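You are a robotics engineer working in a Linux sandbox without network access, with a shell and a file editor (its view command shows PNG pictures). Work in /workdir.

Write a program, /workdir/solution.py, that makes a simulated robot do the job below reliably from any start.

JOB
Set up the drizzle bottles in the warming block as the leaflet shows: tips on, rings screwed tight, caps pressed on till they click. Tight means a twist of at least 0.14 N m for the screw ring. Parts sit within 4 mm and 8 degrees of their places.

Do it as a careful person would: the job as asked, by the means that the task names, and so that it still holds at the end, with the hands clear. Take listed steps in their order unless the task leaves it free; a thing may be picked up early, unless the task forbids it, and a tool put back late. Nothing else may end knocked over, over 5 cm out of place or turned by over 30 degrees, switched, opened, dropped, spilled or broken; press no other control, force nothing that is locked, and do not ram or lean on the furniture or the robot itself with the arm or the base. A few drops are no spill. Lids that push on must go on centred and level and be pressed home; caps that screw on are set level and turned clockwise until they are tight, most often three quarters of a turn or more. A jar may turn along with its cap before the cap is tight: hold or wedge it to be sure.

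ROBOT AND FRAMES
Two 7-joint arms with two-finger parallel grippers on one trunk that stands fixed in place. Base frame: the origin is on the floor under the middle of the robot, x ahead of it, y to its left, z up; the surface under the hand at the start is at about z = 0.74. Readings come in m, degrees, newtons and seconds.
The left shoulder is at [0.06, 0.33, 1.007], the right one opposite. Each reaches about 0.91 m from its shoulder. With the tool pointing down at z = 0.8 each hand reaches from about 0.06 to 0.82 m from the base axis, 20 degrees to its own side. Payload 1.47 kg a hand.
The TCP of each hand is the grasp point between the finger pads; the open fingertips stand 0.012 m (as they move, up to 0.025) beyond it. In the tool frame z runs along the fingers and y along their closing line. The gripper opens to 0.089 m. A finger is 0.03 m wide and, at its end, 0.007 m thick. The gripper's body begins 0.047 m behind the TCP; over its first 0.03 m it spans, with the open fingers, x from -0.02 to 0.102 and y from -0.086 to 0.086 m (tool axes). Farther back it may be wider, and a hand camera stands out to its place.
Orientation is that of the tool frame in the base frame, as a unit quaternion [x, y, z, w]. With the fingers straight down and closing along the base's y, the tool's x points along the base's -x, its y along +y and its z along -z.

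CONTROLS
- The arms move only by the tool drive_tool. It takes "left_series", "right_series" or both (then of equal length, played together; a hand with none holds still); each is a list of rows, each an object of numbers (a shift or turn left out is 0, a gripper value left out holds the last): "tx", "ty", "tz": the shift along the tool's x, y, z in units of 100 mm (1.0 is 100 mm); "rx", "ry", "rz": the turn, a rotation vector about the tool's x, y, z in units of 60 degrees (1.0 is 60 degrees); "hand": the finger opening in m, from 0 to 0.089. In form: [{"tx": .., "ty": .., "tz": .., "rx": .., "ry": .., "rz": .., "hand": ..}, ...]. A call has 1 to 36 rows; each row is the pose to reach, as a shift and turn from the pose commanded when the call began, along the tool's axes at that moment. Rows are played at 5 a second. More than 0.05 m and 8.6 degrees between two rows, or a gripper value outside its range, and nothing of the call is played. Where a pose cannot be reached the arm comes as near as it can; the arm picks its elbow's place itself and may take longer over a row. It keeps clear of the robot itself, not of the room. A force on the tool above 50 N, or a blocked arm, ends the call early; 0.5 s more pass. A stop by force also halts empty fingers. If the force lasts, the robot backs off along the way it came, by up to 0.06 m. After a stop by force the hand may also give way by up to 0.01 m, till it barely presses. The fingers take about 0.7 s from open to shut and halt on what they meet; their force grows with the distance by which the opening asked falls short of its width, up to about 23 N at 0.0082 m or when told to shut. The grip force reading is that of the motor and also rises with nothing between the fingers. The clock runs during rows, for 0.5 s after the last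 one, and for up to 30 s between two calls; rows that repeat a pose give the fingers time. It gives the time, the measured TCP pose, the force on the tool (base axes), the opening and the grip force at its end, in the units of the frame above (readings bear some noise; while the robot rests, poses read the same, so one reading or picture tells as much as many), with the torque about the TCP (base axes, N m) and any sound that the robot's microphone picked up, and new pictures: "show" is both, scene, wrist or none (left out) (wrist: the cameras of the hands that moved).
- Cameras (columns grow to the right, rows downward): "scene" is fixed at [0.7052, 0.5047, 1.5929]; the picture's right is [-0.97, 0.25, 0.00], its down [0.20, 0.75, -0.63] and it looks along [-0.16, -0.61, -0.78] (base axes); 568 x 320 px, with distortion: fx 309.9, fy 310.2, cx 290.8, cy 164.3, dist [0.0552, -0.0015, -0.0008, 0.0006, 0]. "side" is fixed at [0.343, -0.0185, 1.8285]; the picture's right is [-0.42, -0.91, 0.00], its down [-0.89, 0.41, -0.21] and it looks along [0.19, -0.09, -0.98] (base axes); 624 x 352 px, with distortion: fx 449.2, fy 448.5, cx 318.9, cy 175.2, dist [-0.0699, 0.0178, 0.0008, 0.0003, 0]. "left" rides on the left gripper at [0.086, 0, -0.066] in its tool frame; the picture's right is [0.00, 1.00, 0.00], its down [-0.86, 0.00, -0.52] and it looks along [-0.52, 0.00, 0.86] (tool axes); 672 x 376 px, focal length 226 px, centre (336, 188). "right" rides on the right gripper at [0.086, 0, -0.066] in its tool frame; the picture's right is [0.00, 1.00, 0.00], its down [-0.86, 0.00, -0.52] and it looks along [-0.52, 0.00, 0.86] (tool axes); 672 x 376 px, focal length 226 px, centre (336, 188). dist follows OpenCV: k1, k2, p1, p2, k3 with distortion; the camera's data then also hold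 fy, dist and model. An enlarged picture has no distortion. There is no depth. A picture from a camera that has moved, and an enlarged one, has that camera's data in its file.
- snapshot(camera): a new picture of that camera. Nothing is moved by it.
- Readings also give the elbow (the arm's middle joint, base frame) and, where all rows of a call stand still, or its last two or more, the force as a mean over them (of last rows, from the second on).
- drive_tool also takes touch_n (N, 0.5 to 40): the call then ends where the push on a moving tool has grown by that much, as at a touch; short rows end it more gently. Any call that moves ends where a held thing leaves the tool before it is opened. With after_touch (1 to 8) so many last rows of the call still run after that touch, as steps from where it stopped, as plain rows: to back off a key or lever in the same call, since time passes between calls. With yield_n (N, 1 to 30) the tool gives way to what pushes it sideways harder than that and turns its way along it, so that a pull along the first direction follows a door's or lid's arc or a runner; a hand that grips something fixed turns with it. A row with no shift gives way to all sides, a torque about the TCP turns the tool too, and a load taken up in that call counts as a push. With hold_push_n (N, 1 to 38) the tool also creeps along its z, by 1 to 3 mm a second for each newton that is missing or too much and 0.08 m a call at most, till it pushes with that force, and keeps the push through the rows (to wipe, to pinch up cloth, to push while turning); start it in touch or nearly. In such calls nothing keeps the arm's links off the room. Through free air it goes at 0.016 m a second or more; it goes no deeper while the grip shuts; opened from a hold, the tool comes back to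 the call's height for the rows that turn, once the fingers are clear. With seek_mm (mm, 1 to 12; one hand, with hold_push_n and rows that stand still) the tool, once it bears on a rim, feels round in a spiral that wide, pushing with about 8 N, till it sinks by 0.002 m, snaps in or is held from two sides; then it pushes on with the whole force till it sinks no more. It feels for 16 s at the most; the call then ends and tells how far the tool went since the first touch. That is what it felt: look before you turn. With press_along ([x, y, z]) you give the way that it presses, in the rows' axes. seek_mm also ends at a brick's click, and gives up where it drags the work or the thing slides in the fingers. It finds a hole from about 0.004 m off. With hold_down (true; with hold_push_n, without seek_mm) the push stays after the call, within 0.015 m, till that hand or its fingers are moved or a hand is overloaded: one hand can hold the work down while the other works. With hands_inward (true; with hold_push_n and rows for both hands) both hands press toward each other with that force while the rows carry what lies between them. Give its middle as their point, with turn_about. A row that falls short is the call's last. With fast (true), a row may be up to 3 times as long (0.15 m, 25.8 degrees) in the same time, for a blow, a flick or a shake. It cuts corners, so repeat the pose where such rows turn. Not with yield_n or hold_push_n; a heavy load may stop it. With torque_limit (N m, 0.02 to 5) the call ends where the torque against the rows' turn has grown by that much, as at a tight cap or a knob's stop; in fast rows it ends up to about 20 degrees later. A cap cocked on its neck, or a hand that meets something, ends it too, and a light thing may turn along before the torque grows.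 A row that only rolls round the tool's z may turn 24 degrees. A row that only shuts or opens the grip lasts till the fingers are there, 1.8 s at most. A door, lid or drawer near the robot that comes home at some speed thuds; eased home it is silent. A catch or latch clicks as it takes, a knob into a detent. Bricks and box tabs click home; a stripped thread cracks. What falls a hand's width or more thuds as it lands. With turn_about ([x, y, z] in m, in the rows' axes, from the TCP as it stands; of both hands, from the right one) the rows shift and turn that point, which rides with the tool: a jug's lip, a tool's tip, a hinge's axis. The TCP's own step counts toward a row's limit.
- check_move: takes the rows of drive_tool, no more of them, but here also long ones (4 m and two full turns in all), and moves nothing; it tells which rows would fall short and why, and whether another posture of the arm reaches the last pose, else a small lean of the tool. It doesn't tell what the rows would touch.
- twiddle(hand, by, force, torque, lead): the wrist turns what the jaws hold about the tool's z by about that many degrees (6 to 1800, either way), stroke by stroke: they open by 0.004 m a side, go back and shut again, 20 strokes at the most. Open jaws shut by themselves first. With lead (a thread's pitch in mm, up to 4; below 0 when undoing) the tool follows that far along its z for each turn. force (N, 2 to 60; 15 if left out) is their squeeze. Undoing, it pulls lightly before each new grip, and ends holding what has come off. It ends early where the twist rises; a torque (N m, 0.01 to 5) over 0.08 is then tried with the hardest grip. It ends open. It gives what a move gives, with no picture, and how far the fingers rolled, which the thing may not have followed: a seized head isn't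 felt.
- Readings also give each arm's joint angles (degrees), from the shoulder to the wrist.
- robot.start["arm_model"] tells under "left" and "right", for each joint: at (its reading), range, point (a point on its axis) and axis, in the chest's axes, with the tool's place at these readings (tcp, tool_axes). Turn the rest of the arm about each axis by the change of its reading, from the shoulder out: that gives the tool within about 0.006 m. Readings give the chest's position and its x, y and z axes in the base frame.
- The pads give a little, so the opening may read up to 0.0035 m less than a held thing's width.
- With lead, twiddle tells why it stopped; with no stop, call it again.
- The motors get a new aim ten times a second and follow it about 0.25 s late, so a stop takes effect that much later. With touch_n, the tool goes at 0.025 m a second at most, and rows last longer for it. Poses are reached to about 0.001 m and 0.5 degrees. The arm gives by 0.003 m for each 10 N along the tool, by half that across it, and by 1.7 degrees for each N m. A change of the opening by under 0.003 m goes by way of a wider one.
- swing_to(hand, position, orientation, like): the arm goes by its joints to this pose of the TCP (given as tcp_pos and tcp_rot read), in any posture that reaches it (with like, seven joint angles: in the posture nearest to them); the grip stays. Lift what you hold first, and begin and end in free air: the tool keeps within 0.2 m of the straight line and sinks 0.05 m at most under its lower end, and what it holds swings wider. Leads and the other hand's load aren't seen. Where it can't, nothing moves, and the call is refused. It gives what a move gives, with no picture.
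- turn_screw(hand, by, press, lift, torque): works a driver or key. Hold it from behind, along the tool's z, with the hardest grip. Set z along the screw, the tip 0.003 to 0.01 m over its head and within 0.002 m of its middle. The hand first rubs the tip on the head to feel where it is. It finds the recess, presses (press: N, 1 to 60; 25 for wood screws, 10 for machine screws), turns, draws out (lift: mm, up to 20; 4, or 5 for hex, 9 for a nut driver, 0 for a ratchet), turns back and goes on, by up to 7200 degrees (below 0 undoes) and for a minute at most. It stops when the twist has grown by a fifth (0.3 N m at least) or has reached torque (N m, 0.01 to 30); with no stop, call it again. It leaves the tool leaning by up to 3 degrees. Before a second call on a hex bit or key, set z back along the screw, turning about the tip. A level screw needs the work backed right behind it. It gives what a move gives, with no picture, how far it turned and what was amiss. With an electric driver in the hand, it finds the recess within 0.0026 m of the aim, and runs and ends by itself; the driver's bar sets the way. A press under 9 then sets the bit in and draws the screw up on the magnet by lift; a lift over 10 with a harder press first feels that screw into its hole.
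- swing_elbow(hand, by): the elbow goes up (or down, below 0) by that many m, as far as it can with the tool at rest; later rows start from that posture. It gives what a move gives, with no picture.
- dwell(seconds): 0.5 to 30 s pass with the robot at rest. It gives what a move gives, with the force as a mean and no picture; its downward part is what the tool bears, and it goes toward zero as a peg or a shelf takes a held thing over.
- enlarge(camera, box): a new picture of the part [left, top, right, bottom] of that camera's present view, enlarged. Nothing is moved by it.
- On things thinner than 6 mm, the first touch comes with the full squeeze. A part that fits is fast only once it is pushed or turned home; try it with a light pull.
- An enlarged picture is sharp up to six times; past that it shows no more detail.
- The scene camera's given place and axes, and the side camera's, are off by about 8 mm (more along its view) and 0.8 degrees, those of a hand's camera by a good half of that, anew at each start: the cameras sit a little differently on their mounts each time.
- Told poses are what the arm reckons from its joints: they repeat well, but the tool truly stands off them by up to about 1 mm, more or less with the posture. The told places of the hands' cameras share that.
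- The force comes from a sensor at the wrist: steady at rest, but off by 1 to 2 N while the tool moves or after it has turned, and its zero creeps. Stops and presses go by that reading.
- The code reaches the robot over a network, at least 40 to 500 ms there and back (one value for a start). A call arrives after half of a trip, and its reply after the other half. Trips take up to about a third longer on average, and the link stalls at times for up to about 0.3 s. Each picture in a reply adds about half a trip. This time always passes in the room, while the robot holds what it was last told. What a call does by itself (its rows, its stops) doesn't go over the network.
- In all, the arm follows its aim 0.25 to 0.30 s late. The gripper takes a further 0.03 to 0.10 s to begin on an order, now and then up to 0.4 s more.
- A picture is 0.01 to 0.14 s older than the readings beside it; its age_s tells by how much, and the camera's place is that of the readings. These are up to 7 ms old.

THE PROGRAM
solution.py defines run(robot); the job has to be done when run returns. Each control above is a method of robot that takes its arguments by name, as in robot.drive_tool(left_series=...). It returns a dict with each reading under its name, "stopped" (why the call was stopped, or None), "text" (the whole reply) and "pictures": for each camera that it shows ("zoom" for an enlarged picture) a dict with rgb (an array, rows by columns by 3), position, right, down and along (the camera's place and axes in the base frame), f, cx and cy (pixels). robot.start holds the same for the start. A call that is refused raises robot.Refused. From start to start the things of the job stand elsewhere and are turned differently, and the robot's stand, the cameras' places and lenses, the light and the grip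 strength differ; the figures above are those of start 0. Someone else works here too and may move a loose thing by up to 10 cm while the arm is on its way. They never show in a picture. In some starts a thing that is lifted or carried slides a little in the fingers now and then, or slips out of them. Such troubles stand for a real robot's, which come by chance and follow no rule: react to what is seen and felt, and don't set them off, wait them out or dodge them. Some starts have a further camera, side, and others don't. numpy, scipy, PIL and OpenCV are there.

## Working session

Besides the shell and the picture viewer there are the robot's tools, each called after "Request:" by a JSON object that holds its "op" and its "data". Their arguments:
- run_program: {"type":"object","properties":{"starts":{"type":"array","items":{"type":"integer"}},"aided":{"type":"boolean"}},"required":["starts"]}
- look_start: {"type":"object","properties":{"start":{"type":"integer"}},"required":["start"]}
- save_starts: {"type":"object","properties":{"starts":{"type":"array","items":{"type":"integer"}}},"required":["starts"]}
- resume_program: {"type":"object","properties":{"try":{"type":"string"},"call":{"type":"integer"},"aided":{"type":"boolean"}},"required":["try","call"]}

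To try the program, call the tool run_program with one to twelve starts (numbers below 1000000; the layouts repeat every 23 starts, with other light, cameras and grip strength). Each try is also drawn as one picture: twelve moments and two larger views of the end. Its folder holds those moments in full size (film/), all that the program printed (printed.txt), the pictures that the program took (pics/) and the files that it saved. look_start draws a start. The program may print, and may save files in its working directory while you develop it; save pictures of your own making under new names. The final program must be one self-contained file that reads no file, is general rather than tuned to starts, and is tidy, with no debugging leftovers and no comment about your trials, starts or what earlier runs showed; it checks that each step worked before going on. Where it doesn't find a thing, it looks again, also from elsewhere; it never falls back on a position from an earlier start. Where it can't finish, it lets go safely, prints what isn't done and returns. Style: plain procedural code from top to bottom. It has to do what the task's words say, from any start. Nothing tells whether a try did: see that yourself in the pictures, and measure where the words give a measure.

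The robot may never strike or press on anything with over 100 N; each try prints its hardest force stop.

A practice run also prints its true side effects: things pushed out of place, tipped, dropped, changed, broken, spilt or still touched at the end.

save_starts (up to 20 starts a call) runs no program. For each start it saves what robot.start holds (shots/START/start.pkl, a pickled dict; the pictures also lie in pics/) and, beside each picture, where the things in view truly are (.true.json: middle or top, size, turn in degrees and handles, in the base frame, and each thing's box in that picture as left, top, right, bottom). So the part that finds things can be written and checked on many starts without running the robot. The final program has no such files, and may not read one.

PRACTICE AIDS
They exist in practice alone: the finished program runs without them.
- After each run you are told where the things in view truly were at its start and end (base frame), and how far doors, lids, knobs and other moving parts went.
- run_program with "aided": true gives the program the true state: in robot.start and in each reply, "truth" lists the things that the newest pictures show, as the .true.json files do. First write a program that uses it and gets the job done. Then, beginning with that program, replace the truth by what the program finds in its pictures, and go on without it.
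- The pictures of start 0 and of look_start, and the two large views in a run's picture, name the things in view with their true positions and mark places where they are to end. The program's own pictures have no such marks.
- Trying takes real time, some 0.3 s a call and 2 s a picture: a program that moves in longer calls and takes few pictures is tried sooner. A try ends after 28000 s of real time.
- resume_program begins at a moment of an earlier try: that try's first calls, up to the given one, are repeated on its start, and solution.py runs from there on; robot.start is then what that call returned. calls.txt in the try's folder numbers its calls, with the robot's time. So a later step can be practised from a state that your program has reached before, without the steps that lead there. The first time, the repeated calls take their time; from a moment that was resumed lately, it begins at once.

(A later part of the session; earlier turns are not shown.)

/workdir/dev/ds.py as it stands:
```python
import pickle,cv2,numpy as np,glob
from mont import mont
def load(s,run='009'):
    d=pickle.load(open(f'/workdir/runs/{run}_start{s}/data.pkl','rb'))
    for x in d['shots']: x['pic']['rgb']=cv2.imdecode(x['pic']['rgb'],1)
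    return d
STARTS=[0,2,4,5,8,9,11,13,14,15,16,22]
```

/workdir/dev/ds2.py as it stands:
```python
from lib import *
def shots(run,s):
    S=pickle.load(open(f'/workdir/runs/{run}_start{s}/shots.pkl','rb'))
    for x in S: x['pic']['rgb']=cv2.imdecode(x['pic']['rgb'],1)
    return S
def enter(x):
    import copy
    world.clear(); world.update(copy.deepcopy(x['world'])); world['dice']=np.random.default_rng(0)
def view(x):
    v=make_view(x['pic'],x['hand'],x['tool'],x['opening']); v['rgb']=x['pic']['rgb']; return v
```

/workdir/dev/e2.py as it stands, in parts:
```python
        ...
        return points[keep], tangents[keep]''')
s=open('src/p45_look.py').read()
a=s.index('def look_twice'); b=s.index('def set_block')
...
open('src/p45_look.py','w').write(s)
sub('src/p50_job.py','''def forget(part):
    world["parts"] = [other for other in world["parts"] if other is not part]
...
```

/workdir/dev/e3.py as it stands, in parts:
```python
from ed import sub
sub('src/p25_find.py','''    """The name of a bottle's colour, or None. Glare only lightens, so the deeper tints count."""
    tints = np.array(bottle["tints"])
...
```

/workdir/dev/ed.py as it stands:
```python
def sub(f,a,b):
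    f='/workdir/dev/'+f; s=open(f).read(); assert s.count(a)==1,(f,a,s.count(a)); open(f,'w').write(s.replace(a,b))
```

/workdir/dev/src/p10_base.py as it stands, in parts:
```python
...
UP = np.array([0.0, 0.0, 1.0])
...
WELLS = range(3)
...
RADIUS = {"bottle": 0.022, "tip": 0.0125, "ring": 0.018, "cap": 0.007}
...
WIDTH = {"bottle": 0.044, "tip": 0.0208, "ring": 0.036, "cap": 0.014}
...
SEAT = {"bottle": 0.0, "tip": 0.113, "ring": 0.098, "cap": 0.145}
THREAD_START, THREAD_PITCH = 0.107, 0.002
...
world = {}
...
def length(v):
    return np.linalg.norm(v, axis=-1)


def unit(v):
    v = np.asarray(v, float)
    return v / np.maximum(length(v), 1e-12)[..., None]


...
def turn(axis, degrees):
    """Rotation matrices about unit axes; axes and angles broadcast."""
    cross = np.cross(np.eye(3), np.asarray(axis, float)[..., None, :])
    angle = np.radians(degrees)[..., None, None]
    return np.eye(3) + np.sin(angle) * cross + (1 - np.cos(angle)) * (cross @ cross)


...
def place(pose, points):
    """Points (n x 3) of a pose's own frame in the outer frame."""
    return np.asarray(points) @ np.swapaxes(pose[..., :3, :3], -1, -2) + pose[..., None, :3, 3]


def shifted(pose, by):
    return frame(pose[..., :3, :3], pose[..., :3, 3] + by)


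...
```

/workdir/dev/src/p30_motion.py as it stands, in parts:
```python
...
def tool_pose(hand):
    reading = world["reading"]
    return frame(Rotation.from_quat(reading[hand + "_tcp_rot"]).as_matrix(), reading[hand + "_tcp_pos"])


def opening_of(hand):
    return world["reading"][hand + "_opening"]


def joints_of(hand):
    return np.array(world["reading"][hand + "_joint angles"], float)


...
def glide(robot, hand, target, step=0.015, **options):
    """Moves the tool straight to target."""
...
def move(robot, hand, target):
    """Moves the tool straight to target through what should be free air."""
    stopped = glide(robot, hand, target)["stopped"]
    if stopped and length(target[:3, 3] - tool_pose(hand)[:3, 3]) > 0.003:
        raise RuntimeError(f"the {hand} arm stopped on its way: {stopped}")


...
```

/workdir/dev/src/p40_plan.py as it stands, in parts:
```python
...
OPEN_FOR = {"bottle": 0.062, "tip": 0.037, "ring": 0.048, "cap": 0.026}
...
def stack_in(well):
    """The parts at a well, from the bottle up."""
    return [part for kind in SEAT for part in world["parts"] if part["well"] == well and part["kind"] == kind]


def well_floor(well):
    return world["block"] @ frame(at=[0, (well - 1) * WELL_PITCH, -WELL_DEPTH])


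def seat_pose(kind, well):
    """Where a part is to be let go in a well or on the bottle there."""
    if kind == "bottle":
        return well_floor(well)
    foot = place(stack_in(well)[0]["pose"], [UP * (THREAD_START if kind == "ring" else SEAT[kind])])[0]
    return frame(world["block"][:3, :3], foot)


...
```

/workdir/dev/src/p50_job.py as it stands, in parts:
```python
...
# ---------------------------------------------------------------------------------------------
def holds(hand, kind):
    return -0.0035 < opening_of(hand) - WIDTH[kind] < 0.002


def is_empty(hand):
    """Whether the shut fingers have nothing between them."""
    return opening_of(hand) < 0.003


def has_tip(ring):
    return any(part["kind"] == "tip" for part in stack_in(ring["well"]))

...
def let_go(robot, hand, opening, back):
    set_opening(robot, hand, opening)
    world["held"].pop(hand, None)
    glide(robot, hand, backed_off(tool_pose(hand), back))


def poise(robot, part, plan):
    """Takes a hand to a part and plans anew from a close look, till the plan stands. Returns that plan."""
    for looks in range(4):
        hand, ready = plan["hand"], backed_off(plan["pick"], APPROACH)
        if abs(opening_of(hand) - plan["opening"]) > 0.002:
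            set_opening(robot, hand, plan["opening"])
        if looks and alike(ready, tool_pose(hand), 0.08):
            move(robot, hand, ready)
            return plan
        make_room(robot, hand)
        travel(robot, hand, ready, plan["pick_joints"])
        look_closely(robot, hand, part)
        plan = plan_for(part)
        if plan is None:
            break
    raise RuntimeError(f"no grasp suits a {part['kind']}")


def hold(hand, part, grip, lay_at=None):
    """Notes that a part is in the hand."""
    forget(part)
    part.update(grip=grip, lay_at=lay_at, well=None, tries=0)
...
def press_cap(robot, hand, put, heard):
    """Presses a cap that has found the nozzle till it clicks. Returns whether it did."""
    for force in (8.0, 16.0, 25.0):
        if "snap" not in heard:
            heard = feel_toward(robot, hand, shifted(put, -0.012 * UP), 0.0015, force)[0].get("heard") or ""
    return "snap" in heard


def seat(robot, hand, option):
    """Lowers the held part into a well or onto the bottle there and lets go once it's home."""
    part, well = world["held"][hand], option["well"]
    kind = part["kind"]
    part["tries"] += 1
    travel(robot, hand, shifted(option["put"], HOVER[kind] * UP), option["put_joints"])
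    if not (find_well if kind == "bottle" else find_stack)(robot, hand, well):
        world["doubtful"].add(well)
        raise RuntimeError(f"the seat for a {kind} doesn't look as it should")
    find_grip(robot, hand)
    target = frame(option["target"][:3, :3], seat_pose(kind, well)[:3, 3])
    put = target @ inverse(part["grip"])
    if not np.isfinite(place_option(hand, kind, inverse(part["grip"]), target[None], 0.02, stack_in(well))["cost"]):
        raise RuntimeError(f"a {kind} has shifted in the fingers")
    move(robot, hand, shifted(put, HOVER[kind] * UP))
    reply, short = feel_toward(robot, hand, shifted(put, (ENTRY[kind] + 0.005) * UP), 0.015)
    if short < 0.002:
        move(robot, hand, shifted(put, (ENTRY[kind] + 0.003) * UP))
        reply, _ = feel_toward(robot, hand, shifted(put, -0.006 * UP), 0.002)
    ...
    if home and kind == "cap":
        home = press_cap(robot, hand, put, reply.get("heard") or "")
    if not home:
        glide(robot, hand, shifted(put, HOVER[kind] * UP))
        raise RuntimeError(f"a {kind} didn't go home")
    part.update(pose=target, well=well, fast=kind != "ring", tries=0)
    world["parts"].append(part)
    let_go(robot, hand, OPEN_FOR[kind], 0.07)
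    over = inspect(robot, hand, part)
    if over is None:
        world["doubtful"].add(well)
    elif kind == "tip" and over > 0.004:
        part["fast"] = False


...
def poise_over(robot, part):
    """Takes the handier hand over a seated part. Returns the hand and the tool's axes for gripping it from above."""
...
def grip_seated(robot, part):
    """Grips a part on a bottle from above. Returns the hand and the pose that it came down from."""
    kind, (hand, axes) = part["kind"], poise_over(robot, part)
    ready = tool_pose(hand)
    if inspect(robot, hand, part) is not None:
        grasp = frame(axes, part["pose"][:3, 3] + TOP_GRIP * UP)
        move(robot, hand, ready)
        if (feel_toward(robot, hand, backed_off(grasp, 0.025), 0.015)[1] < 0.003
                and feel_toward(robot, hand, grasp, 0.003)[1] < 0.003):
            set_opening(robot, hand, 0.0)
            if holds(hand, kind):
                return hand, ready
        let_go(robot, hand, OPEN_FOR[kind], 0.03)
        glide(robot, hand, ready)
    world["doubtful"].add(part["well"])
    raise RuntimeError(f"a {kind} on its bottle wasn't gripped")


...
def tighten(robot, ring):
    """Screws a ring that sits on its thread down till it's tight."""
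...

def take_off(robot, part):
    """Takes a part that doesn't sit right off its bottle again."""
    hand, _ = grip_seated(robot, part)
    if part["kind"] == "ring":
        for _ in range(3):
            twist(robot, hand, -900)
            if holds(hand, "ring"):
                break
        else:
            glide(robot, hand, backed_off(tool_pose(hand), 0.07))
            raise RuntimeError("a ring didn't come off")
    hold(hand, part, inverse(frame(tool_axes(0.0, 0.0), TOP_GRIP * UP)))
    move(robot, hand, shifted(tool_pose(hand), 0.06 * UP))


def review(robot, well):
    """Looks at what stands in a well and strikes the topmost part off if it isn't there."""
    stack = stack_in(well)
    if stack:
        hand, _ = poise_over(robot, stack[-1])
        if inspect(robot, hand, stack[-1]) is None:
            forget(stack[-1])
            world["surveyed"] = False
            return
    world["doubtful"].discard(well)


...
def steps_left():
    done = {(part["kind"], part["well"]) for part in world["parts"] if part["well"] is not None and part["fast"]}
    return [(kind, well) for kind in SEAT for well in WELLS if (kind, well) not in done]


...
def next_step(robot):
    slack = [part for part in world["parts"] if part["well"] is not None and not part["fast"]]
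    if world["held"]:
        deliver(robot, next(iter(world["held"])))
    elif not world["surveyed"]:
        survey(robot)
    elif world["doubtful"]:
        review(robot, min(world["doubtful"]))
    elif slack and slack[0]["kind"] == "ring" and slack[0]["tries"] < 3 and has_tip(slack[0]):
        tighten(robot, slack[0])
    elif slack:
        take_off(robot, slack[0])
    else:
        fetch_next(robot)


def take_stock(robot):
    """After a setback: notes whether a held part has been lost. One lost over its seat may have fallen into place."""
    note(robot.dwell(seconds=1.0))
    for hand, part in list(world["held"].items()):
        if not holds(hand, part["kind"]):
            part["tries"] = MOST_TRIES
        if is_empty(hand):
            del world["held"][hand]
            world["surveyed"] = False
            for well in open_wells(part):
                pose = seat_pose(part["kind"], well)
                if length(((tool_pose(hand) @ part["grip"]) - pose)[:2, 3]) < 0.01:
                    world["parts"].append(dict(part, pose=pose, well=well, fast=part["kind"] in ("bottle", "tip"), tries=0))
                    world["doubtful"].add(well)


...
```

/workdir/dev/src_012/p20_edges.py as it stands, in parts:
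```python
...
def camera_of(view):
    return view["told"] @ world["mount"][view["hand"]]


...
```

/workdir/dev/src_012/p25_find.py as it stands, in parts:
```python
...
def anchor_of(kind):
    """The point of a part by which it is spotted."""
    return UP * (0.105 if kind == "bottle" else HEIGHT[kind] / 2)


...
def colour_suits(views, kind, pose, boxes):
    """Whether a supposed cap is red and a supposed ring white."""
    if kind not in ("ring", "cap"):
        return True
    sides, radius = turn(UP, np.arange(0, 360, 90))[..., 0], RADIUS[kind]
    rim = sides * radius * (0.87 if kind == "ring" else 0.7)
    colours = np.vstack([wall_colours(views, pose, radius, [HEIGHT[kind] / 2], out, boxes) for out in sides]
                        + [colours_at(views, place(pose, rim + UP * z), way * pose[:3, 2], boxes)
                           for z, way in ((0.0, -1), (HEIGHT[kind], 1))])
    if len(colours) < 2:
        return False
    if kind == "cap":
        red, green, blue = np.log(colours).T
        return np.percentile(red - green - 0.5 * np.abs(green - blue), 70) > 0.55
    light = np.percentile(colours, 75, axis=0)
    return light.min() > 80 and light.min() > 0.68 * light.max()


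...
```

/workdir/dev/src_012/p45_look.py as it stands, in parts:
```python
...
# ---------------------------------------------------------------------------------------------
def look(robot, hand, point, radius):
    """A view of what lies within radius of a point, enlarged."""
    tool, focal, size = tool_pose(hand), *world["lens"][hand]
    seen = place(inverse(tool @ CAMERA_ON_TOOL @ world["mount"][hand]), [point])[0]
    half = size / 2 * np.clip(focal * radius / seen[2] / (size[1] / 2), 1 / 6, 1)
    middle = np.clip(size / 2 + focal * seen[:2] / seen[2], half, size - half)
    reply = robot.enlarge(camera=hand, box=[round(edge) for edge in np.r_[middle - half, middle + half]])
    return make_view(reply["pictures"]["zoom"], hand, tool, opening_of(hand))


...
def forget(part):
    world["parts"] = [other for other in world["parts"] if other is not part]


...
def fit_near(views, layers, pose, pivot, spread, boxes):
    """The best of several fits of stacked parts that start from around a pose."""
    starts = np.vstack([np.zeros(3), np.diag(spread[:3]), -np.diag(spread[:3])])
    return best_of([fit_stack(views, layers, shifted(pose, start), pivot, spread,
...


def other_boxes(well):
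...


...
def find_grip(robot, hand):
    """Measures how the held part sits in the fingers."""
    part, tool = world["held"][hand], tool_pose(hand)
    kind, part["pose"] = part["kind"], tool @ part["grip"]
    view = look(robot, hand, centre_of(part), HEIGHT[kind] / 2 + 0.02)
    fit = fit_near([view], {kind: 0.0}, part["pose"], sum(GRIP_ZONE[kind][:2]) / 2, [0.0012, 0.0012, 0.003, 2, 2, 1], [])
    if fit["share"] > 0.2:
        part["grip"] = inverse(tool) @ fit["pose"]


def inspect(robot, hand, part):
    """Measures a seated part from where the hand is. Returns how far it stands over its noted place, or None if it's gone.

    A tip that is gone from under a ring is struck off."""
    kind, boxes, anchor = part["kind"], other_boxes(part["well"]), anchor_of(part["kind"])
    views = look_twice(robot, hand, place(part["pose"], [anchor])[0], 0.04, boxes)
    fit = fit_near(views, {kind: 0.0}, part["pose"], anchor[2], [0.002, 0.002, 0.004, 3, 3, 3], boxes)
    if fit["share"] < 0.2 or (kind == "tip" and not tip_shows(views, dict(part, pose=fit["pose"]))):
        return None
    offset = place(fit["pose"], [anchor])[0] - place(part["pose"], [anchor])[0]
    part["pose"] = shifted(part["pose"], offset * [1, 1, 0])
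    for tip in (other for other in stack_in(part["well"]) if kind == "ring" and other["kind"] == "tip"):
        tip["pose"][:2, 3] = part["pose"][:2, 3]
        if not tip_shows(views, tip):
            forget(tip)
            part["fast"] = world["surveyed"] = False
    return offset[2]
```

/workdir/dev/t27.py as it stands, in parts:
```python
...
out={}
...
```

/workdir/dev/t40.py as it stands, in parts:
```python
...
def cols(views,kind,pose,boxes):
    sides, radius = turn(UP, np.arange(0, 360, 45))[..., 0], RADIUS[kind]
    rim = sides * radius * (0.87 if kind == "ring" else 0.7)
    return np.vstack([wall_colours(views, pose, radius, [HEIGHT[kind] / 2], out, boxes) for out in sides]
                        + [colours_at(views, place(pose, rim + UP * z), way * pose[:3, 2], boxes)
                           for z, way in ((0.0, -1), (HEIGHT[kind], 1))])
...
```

```bash
cd /workdir/runs; grep -h "inspect #" 01[45]*/log.txt | awk '{print $4}' | sort -n | head -12 | tr '\n' ' '; echo; grep -h "tip_shows" 01[45]*/log.txt | awk '{print $3}' | sort -n | head -20 | tr '\n' ' '; echo; grep -h "seat #" 01[45]*/log.txt | sed 's/.*\] \(0\.[0-9]*\) .*/\1/' | sort -n | head -12| tr '\n' ' '; echo; grep -h "grip #" 01[45]*/log.txt | awk '{print $4}' | sort -n | head -12| tr '\n' ' '; echo;  grep -h "inspect #" 01[45]*/log.txt | awk '{print $5}' | sort -n | sed -n '1,6p;$p' | tr '\n' ' '; grep -h "inspect #" 01[45]*/log.txt | awk '{print $5}' | sort -n | uniq -c | tail -30 | tr '\n' ' '; echo; sed -n 195,225p 015_start29/log.txt | cut -c1-200
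```

```text
0.06 0.08 0.23 0.24 0.25 0.25 0.27 0.28 0.29 0.30 0.30 0.30 
0.27 0.34 0.35 0.38 0.39 0.39 0.39 0.39 0.39 0.4 0.4 
0.24 0.27 0.31 0.31 0.32 0.32 0.32 0.34 0.34 0.34 0.36 0.36 
0.03 0.32 0.35 0.35 0.42 0.43 0.43 0.44 0.45 0.45 0.45 0.48 
-1.4 -1.4 -1.2 -1.2 -1.2 -1.2 2.3       4 -0.9       4 -0.8       9 -0.7       9 -0.6      11 -0.5      12 -0.4      13 -0.3      16 -0.2      16 -0.1      10 -0.0       6 0.0       2 None      18 0.1      12 0.2      12 0.3      10 0.4       9 0.5       5 0.6       4 0.7       5 0.8       6 0.9       2 1.1       1 1.2       3 1.3       5 1.4       2 1.5       1 1.7       3 1.8       1 2.1       1 2.3 
1638.5 SEAT cap left 2 c0.0
1647.8    seat #178 True moved[-0.4 -0.1  0.6] 0.44 err[ 0.1 -0.3 -0. ] tilt 1/0
1647.8    grip #180 0.62 moved[-0.5 -0.3  0.4] turned0.6 prior err[ 0.2 -0.1 -1.2] tilt 0/0 fit err[-0.3 -0.5 -0.8] tilt 1/0
1653.4    heard snap
1655.9    feel short 5.6 F[-0.2, 0.4, 0.8] open 0.0136 touch
1662.3    inspect #181 0.84 -0.5 moved[0.6 0.3] err[-0.3 -0.4 -0.5] tilt 0/0
1662.3 TAKE cap  [ 759. -137.  762.] t0 right w0 c1.4 pick10 b10
1679.1    close #183 0.81 moved[-1.2 -1.6 -2.6]  err[ 0.8 -0.9 -1.5] tilt 0/0
1681.9    plan right w0 c0.7 pick10 b10
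1690.5    held [('right', 0.0136)]
1690.5 SEAT cap right 0 c0.0
1697.2    seat #185 True moved[ 1.2 -0.8  0.4] 0.36 err[ 1.4 -0.8 -0.9] tilt 0/0
1697.2    grip #187 0.78 moved[ 1.6 -2.2  3.6] turned0.8 prior err[-0.1  1.4 -5.2] tilt 0/1 fit err[ 1.6 -0.8 -1.6] tilt 1/1
1702.7    heard snap
1705.3    feel short 5.5 F[-0.5, -0.3, 0.4] open 0.0136 touch
1711.9    inspect #188 0.82 -0.2 moved[-0.7  0.5] err[ 0.7 -1.3 -1. ] tilt 0/0
1711.9 TAKE cap  [ 757. -194.  761.] t0 right w1 c1.3 pick10 b10
1717.9    close #190 0.76 moved[-1.5 -1.6 -2.2]  err[ 1.  -1.  -1.8] tilt 0/0
1720.8    plan right w1 c0.5 pick10 b10
1729.3    held [('right', 0.0141)]
1729.3 SEAT cap right 1 c0.1
1734.0    seat #192 True moved[ 1.  -1.5  0.2] 0.31 err[ 1.4 -0.9 -0.6] tilt 1/0
1734.0    grip #194 0.73 moved[ 0.  -1.8  0.6] turned0.8 prior err[ 0.3  0.  -2.2] tilt 0/1 fit err[ 0.3 -1.8 -1.6] tilt 1/1
1739.8    heard snap
1742.4    feel short 5.1 F[-0.4, -0.5, 0.0] open 0.0141 touch
1748.8    inspect #195 0.73 -1.2 moved[-0.4  0.4] err[ 1.3 -0.7 -1.8] tilt 0/0
1752.8 END [] cpu265 MB 349
```

```bash
cd /workdir/runs; grep -B6 -A3 "inspect #[0-9]* 0\.[012]" 01[45]*/log.txt | cut -c1-170 | grep "inspect\|SEAT\|TIGHT\|REVIEW\|--"; grep -B3 "seat #.*\] 0\.2" 01[45]*/log.txt | cut -c1-170
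```

```text
014_start1/log.txt:1002.4    inspect #91 0.24 -0.5 moved[-0.4 -1.4] err[ 0.3 -0.8 -0.2] tilt 0/0
--
015_start26/log.txt- 963.2    inspect #101 0.59 -1.2 moved[-0.2  0.2] err[-0.5  1.3 -2.3] tilt 0/0
015_start26/log.txt- 963.2 TIGHTEN 2
015_start26/log.txt- 976.0    inspect #103 0.31 0.0 moved[ 1.1 -2.3] err[ 0.6 -1.  -1.1] tilt 1/0
015_start26/log.txt:1109.7    inspect #105 0.29 0.1 moved[-1.2 -0.6] err[ 0.4 -0.6 -1. ] tilt 1/0
--
015_start29/log.txt- 527.4 REVIEW 0
015_start29/log.txt: 553.7    inspect #77 0.08 None moved[0. 0.] err[ 75.8 -20.5 120.2] tilt 2/0
--
015_start29/log.txt- 711.9 REVIEW 0
015_start29/log.txt: 739.4    inspect #103 0.06 None moved[0. 0.] err[ 75.4 -20.1 119.8] tilt 1/0
--
015_start29/log.txt-1435.2 SEAT ring left 2 c0.1
015_start29/log.txt:1462.7    inspect #170 0.25 -0.0 moved[-0.6 -1.2] err[-0.7 -0.9 -0.7] tilt 3/0
015_start29/log.txt-1462.7 TIGHTEN 2
015_start29/log.txt-1472.6    inspect #172 0.47 0.3 moved[0.5 0.4] err[-0.2 -0.5 -0.3] tilt 0/0
--
015_start30/log.txt- 893.7    inspect #92 0.47 0.4 moved[-0.   0.4] err[-0.7 -0.1 -0.6] tilt 0/0
015_start30/log.txt- 893.7 TIGHTEN 1
015_start30/log.txt- 909.0    inspect #94 0.36 0.4 moved[-1.1 -0.6] err[-1.8 -0.8 -0.6] tilt 0/0
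015_start30/log.txt:1046.0    inspect #96 0.25 0.8 moved[ 0.6 -0.3] err[-1.2 -1.1 -0.2] tilt 0/0
--
015_start32/log.txt- 970.2 TIGHTEN 1
015_start32/log.txt- 987.0    inspect #93 0.40 1.8 moved[-0.6 -1.5] err[ 0.3 -0.4  0.1] tilt 1/0
015_start32/log.txt:1121.5    inspect #95 0.23 1.4 moved[ 0.8 -1.1] err[ 0.  -0.5 -0.3] tilt 1/0
--
015_start35/log.txt- 978.3 TIGHTEN 1
015_start35/log.txt- 995.1    inspect #91 0.35 0.5 moved[ 1.3 -1.3] err[ 1.6 -1.3  0.8] tilt 1/0
015_start35/log.txt:1128.3    inspect #93 0.28 0.9 moved[-0.5  0. ] err[ 1.  -1.2  1.2] tilt 1/0
--
015_start43/log.txt- 605.3    inspect #76 0.46 0.2 moved[-0.4 -1. ] err[ 0.2 -0.2 -0.1] tilt 0/0
015_start43/log.txt- 605.3 TIGHTEN 2
015_start43/log.txt- 611.0    inspect #78 0.38 0.4 moved[-0.2 -0. ] err[ 0.  -0.2  0.1] tilt 0/0
015_start43/log.txt: 750.8    inspect #80 0.27 1.3 moved[0.4 0.3] err[-0.6  0.   0.9] tilt 0/0
015_start32/log.txt- 245.2    plan right w0 c4.0 pick10 b80
015_start32/log.txt- 254.1    held [('right', 0.0441)]
015_start32/log.txt- 254.1 SEAT bottle right 0 c2.5
015_start32/log.txt: 264.4    seat #34 False moved[0. 0. 0.] 0.24 [566.  -18.9 807. ]
--
015_start43/log.txt-1042.3    held [('right', 0.014)]
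015_start43/log.txt-1042.3 SEAT cap right 2 c0.1
015_start43/log.txt-1051.9    tip_shows 0.39
015_start43/log.txt:1051.9    seat #109 True moved[ 0.2  1.4 -0.4] 0.27 err[-0.2  1.5 -0.7] tilt 1/0
```

```bash
cd /workdir/dev; cat t27.py; export OMP_NUM_THREADS=1 OPENBLAS_NUM_THREADS=1; cat > t41.py <<'E'
from ds2 import *
for a in sys.argv[1:]:
    run,s=a.split(':'); S=shots(run,s); out={}
    for i,x in enumerate(S[:-1]):
        if x['tag']==S[i+1]['tag']=='inspect' and (S[i-1]['tag']!='inspect' or S[i-2]['tag']=='inspect' and S[i+1]['clock']-x['clock']<4.5):
            if S[i+1]['clock']-x['clock']>4.5: continue
            enter(S[i+1]); V=[view(x),view(S[i+1])]
            c=place(camera_of(V[0]),[[*((np.array(V[0]['colour'].shape[1::-1])/2-V[0]['middle'])/V[0]['f']*0.15),0.15]])[0]
            w=min(WELLS,key=lambda w:length(np.cross(unit(c-camera_of(V[0])[:3,3]),well_floor(w)[:3,3]+0.11*UP-c)))
            st=stack_in(w)
            if not st: continue
            top=st[-1]['kind']; boxes=other_boxes(w)
            for kind,z in (('ring',SEAT['ring']),('ring',THREAD_START),('cap',SEAT['cap']),('tip',SEAT['tip'])):
                if list(SEAT).index(kind)==list(SEAT).index(top)+1:
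                    pose=shifted(st[0]['pose'],z*UP)
                    f=fit_near(V,{kind:0.0},pose,anchor_of(kind)[2],[0.002,0.002,0.004,3,3,3],boxes)
                    out.setdefault((kind,z),[]).append(round(float(f['share']),2))
    print(a,out,flush=True)
E
(python t41.py 015:29 015:41 015:26 015:32 015:33 > o1.txt 2>&1 &  python t41.py 015:30 014:17 015:35 015:43 014:1 > o2.txt 2>&1; wait); cat o1.txt o2.txt
```

```text
from ds2 import *
# presence test data: the top part (present) and the next part (absent)
def upper(layers,kind,low):
    full=outline_of(layers)
    def outline(eye,spacing):
        p,t=full(eye,spacing); k=p[:,2]>low
        return p[k],t[k]
    return outline
LOW={'bottle':0.09,'tip':0.012,'ring':-1,'cap':-1}
def pres(V,kind,pose,boxes):
    best=0
    for st in np.vstack([np.zeros(3),np.eye(3),-np.eye(3)])*[0.0015,0.0015,0.002]:
        x,sh=fit_edges(V,upper({kind:0.0},kind,LOW[kind]),lambda x,v:inverse(camera_of(v))@shifted(pose,st+x),[0.0015,0.0015,0.002],[0.001,0.0005,0.0003,0.0002],boxes)
        best=max(best,sh)
    return best
out={}
for s in map(int,sys.argv[1:]):
    S=shots('011',s); i=0
    while i<min(len(S)-1,124):
        x=S[i]
        if x['tag'] not in('find_seat','inspect'): i+=1; continue
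        enter(x); V=[]
        for y in S[i:i+2]: V.append(dict(view(y),blinds=held_boxes(y['hand'],y['tool'])))
        i+=2
        mid=sum(camera_of(v)[:3,3]+0 for v in V)/2
        def off(w): 
            st=stack_in(w); p=place(well_floor(w),[0.12*UP])[0]; return np.mean([length(project(v,[p])[0]-[336,188]) for v in V])
        w=min(WELLS,key=off); st=stack_in(w)
        if not st: continue
        top=st[-1]; T=[t for t in x['truth'] if KIND.get(t['name'])==top['kind'] and length(np.array(t['centre'])-centre_of(top))<0.008]
        a=pres(V,top['kind'],top['pose'],other_boxes(w)); out.setdefault((top['kind'],bool(T)),[]).append(round(a,2))
        if a<0.3 and T: print(s,i-2,x['tag'],top['kind'],a)
        if len(st)<4:
            k=list(SEAT)[len(st)]; b=pres(V,k,seat_pose(k,w),other_boxes(w)); out.setdefault((k,False),[]).append(round(b,2))
            if b>0.3: print(s,i-2,x['tag'],k,'absent',b)
for k in sorted(out): print(k,np.percentile(out[k],[0,5,25,50,75,95,100]),len(out[k]))
015:29 {('tip', 0.113): [0.22, 0.23, 0.18], ('ring', 0.098): [0.08, 0.11, 0.07, 0.06, 0.06], ('ring', 0.107): [0.07, 0.12, 0.08, 0.06, 0.07], ('cap', 0.145): [0.07, 0.08, 0.22, 0.08, 0.08, 0.09, 0.06, 0.07, 0.14, 0.07, 0.05]}
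015:41 {('tip', 0.113): [0.18, 0.26, 0.22], ('ring', 0.098): [0.09, 0.19, 0.1], ('ring', 0.107): [0.08, 0.13, 0.1], ('cap', 0.145): [0.1, 0.07, 0.1, 0.06, 0.1, 0.18, 0.08, 0.11, 0.11]}
015:26 {('tip', 0.113): [0.23, 0.22, 0.21], ('ring', 0.098): [0.09, 0.07, 0.07], ('ring', 0.107): [0.09, 0.06, 0.05], ('cap', 0.145): [0.06, 0.08, 0.07, 0.08, 0.11, 0.11, 0.18, 0.08, 0.09]}
015:32 {('tip', 0.113): [0.13, 0.25, 0.19], ('ring', 0.098): [0.07, 0.09, 0.09], ('ring', 0.107): [0.08, 0.08, 0.07], ('cap', 0.145): [0.11, 0.06, 0.05, 0.1, 0.05, 0.05, 0.1, 0.11, 0.08]}
015:33 {('tip', 0.113): [0.21, 0.24, 0.17], ('ring', 0.098): [0.06, 0.08, 0.09], ('ring', 0.107): [0.07, 0.07, 0.08], ('cap', 0.145): [0.06, 0.14, 0.14, 0.06, 0.05, 0.05, 0.08, 0.05, 0.08]}
015:30 {('tip', 0.113): [0.25, 0.22, 0.18], ('ring', 0.098): [0.08, 0.09, 0.08], ('ring', 0.107): [0.06, 0.08, 0.08], ('cap', 0.145): [0.14, 0.07, 0.05, 0.1, 0.05, 0.05, 0.11, 0.1, 0.11]}
014:17 {('tip', 0.113): [0.21, 0.18, 0.26], ('ring', 0.098): [0.07, 0.07, 0.07], ('ring', 0.107): [0.06, 0.07, 0.06], ('cap', 0.145): [0.06, 0.07, 0.08, 0.05, 0.07, 0.08, 0.09, 0.07, 0.07]}
015:35 {('tip', 0.113): [0.16, 0.2, 0.23], ('ring', 0.098): [0.06, 0.07, 0.08], ('ring', 0.107): [0.06, 0.07, 0.06], ('cap', 0.145): [0.16, 0.06, 0.07, 0.08, 0.06, 0.07, 0.14, 0.1, 0.05]}
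015:43 {('tip', 0.113): [0.24, 0.2, 0.2], ('ring', 0.098): [0.05, 0.07, 0.08], ('ring', 0.107): [0.04, 0.08, 0.07], ('cap', 0.145): [0.08, 0.14, 0.16, 0.07, 0.05, 0.06, 0.11, 0.06, 0.05]}
014:1 {('tip', 0.113): [0.24, 0.21, 0.18], ('ring', 0.098): [0.1, 0.13, 0.1], ('ring', 0.107): [0.09, 0.11, 0.1], ('cap', 0.145): [0.11, 0.08, 0.07, 0.07, 0.06, 0.07, 0.14, 0.09, 0.11]}
```

```bash
cd /workdir/dev; cp -r src src_015; cat > e1.py <<'E'
from ed import sub
sub('src/p25_find.py','turn(UP, np.arange(0, 360, 90))[..., 0], RADIUS[kind]','turn(UP, np.arange(0, 360, 45))[..., 0], RADIUS[kind]')
sub('src/p25_find.py','light = np.percentile(colours, 75, axis=0)','light = np.percentile(colours, 90, axis=0)')
sub('src/p30_motion.py','''    stopped = glide(robot, hand, target)["stopped"]
    if stopped and length(target[:3, 3] - tool_pose(hand)[:3, 3]) > 0.003:
''','''    stopped = glide(robot, hand, target)["stopped"]
    if stopped and ("left the tool" in stopped or length(target[:3, 3] - tool_pose(hand)[:3, 3]) > 0.003):
''')
sub('src/p45_look.py','''    part, tool = world["held"][hand], tool_pose(hand)
    kind, part["pose"] = part["kind"], tool @ part["grip"]
''','''    part, tool = world["held"][hand], tool_pose(hand)
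    kind, part["pose"] = part["kind"], tool @ part["grip"]
    if not holds(hand, kind):
        raise RuntimeError(f"a {kind} has slipped in the fingers")
''')
sub('src/p45_look.py','''    if fit["share"] < 0.2 or (kind == "tip"''','''    if fit["share"] < SEATED_SHARE[kind] or (kind == "tip"''')
sub('src/p45_look.py','''def look(robot, hand, point, radius):
''','''SEATED_SHARE = {"bottle": 0.2, "tip": 0.2, "ring": 0.16, "cap": 0.27}


def look(robot, hand, point, radius):
''')
sub('src/p50_job.py','''def holds(hand, kind):
    return -0.0035 < opening_of(hand) - WIDTH[kind] < 0.002


def is_empty(hand):
    """Whether the shut fingers have nothing between them."""
    return opening_of(hand) < 0.003


''','')
sub('src/p30_motion.py','''def joints_of(hand):
''','''def holds(hand, kind):
    return -0.0035 < opening_of(hand) - WIDTH[kind] < 0.002


def is_empty(hand):
    """Whether the shut fingers have nothing between them."""
    return opening_of(hand) < 0.003


def joints_of(hand):
''')
sub('src/p50_job.py','''        world["doubtful"].add(well)
        raise RuntimeError(f"the seat for a {kind} doesn't look as it should")
''','''        world["doubtful"].add(well)
        world["surveyed"] = kind != "bottle"
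        raise RuntimeError(f"the seat for a {kind} doesn't look as it should")
''')
E
python e1.py; cd ../runs; for f in 01[45]*/log.txt; do awk '/SEAT/{k=$3} /TIGHTEN/{k="ring"} /inspect/{print k,$4,$5}' $f; done | sort -k1,1 -k2,2n | awk '{c[$1]++; if(c[$1]<=4)print}'
```

```text
bottle 0.32 0.1
bottle 0.34 0.0
bottle 0.36 -0.7
bottle 0.38 -0.4
cap 0.42 -0.3
cap 0.48 0.0
cap 0.60 -0.1
cap 0.60 0.1
ring 0.06 None
ring 0.08 None
ring 0.23 1.4
ring 0.24 -0.5
tip 0.43 0.3
tip 0.46 -0.5
tip 0.46 -0.8
tip 0.46 0.5
```

```bash
cd /workdir/dev; cat > e2.py <<'E'
from ed import sub
J='src/p50_job.py'
sub(J,'''        world["surveyed"] = kind != "bottle"
''','')
sub(J,'''    over = inspect(robot, hand, part)
    if over is None:
        world["doubtful"].add(well)
    elif kind == "tip" and over > 0.004:
        part["fast"] = False
''','''    world["doubtful"].add(well)
    if inspect(robot, hand, part) is not None:
        world["doubtful"].discard(well)
''')
sub('src/p45_look.py','''    A tip that is gone from under a ring is struck off."""''','''    A tip that stands proud counts as loose; one that is gone from under a ring is struck off."""''')
sub('src/p45_look.py','''    part["pose"] = shifted(part["pose"], offset * [1, 1, 0])
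''','''    part["pose"] = shifted(part["pose"], offset * [1, 1, 0])
    if kind == "tip" and offset[2] > 0.004:
        part["fast"] = False
''')
sub(J,'''            if holds(hand, kind):
                return hand, ready
        let_go''','''            if holds(hand, kind):
                return hand, ready
            if opening_of(hand) < WIDTH[kind]:
                forget(part)
                world["surveyed"] = False
        let_go''')
sub(J,'''def take_off(robot, part):
''','''def press_home(robot, cap):
    """Presses on a cap that was left on its nozzle without a click being heard."""
    cap["tries"] += 1
    hand, _ = grip_seated(robot, cap)
    clicked = press_cap(robot, hand, tool_pose(hand), "")
    let_go(robot, hand, OPEN_FOR["cap"], 0.07)
    over = inspect(robot, hand, cap)
    cap["fast"] = over is not None and (clicked or over < 0.002)


def take_off(robot, part):
''')
sub(J,'''    """Looks at what stands in a well and strikes the topmost part off if it isn't there."""
    stack = stack_in(well)
    if stack:
        hand, _ = poise_over(robot, stack[-1])
        if inspect(robot, hand, stack[-1]) is None:
            forget(stack[-1])
            world["surveyed"] = False
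            return
    world["doubtful"].discard(well)
''','''    """Looks at what stands in a well. If the topmost part isn't there, it's struck off and a new survey is due."""
    stack = stack_in(well)
    if stack and inspect(robot, poise_over(robot, stack[-1])[0], stack[-1]) is not None:
        world["doubtful"].discard(well)
        return
    world["surveyed"] = False
    if stack:
        forget(stack.pop())
    if not stack:
        world["doubtful"].discard(well)


def suppose_seated(kind, well):
    """Notes that a part may already sit at a well, which is then to be reviewed."""
    pose = shifted(seat_pose(kind, well), (kind == "ring") * (SEAT["ring"] - THREAD_START) / 2 * UP)
    world["parts"].append(dict(kind=kind, pose=pose, well=well, fast=kind in ("bottle", "tip"), tries=0, tints=[]))
    world["doubtful"].add(well)
''')
sub(J,'''    if plan is None:
        world["surveyed"] = False
        raise RuntimeError(f"no {steps_left()[0][0]} is at hand")
''','''    if plan is None:
        kind, well = steps_left()[0]
        if any(part["kind"] == kind for part in loose):
            world["surveyed"] = False
        else:
            suppose_seated(kind, well)
        raise RuntimeError(f"no {kind} is at hand")
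''')
sub(J,'''        tighten(robot, slack[0])
    elif slack:''','''        tighten(robot, slack[0])
    elif slack and slack[0]["kind"] == "cap" and slack[0]["tries"] < 2:
        press_home(robot, slack[0])
    elif slack:''')
sub(J,'''                pose = seat_pose(part["kind"], well)
                if length(((tool_pose(hand) @ part["grip"]) - pose)[:2, 3]) < 0.01:
                    world["parts"].append(dict(part, pose=pose, well=well, fast=part["kind"] in ("bottle", "tip"), tries=0))
                    world["doubtful"].add(well)
''','''                if length((tool_pose(hand) @ part["grip"] - seat_pose(part["kind"], well))[:2, 3]) < 0.01:
                    suppose_seated(part["kind"], well)
''')
E
python e2.py; ./build.sh dbg.py; grep -n "def inspect" -A22 src/p45_look.py
```

```text
1967 ../solution.py
200:def inspect(robot, hand, part):
201-    """Measures a seated part from where the hand is. Returns how far it stands over its noted place, or None if it's gone.
202-
203-    A tip that stands proud counts as loose; one that is gone from under a ring is struck off."""
204-    kind, boxes, anchor = part["kind"], other_boxes(part["well"]), anchor_of(part["kind"])
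205-    views = look_twice(robot, hand, place(part["pose"], [anchor])[0], 0.04, boxes)
206-    fit = fit_near(views, {kind: 0.0}, part["pose"], anchor[2], [0.002, 0.002, 0.004, 3, 3, 3], boxes)
207-    if fit["share"] < SEATED_SHARE[kind] or (kind == "tip" and not tip_shows(views, dict(part, pose=fit["pose"]))):
208-        return None
209-    offset = place(fit["pose"], [anchor])[0] - place(part["pose"], [anchor])[0]
210-    part["pose"] = shifted(part["pose"], offset * [1, 1, 0])
211-    if kind == "tip" and offset[2] > 0.004:
212-        part["fast"] = False
213-    for tip in (other for other in stack_in(part["well"]) if kind == "ring" and other["kind"] == "tip"):
214-        tip["pose"][:2, 3] = part["pose"][:2, 3]
215-        if not tip_shows(views, tip):
216-            forget(tip)
217-            part["fast"] = world["surveyed"] = False
218-    return offset[2]
```

```bash
cd /workdir/dev; export OMP_NUM_THREADS=1 OPENBLAS_NUM_THREADS=1; cat lib.py | head -20; python t29.py 0 0 5 2>&1 | tail -12
```

```text
import glob,time,sys
for _f in sorted(glob.glob('/workdir/dev/src/p*.py')): exec(compile(open(_f).read(),_f,'exec'))
from ds import *
np.set_printoptions(precision=2,suppress=True,linewidth=170)
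def views_of(d):
    V=[]
    for x in d['shots']:
        v=make_view(x['pic'],x['hand'],x['tool'],x['opening']); v['tag']=x['tag']; v['thing']=x.get('thing'); v['rgb']=x['pic']['rgb']; V.append(v)
    return V
import os
def setup(s):
    """views + calibration (cached)"""
    d=load(s); V=views_of(d); f=f'/workdir/dev/cache_{s}.pkl'
    b=np.array([t for t in d['truth'] if t['name']=='warming block'][0]['centre'])+[0,0,.028]
    world['mount']={h:frame() for h in HANDS}; world['parts']=[]; world['held']={}; world['mirages']=[]
    if os.path.exists(f): world['mount']=pickle.load(open(f,'rb'))
    else:
        for h in HANDS:
            vs=[v for v in V if v['hand']==h and v['tag']!='close']
            vs=[v for v in vs if v['tag']=='cal']+vs[2:4]
== 0
All three bottles are set up.
    b b b t t t(6) r r r c c c
   wall 0.086 [ 0  0 43 12  3] 34 s
== 5
All three bottles are set up.
    b b b t t t r r r c~(5) c c c
   wall 0.078 [ 0  0 40 17  4] 34 s
```

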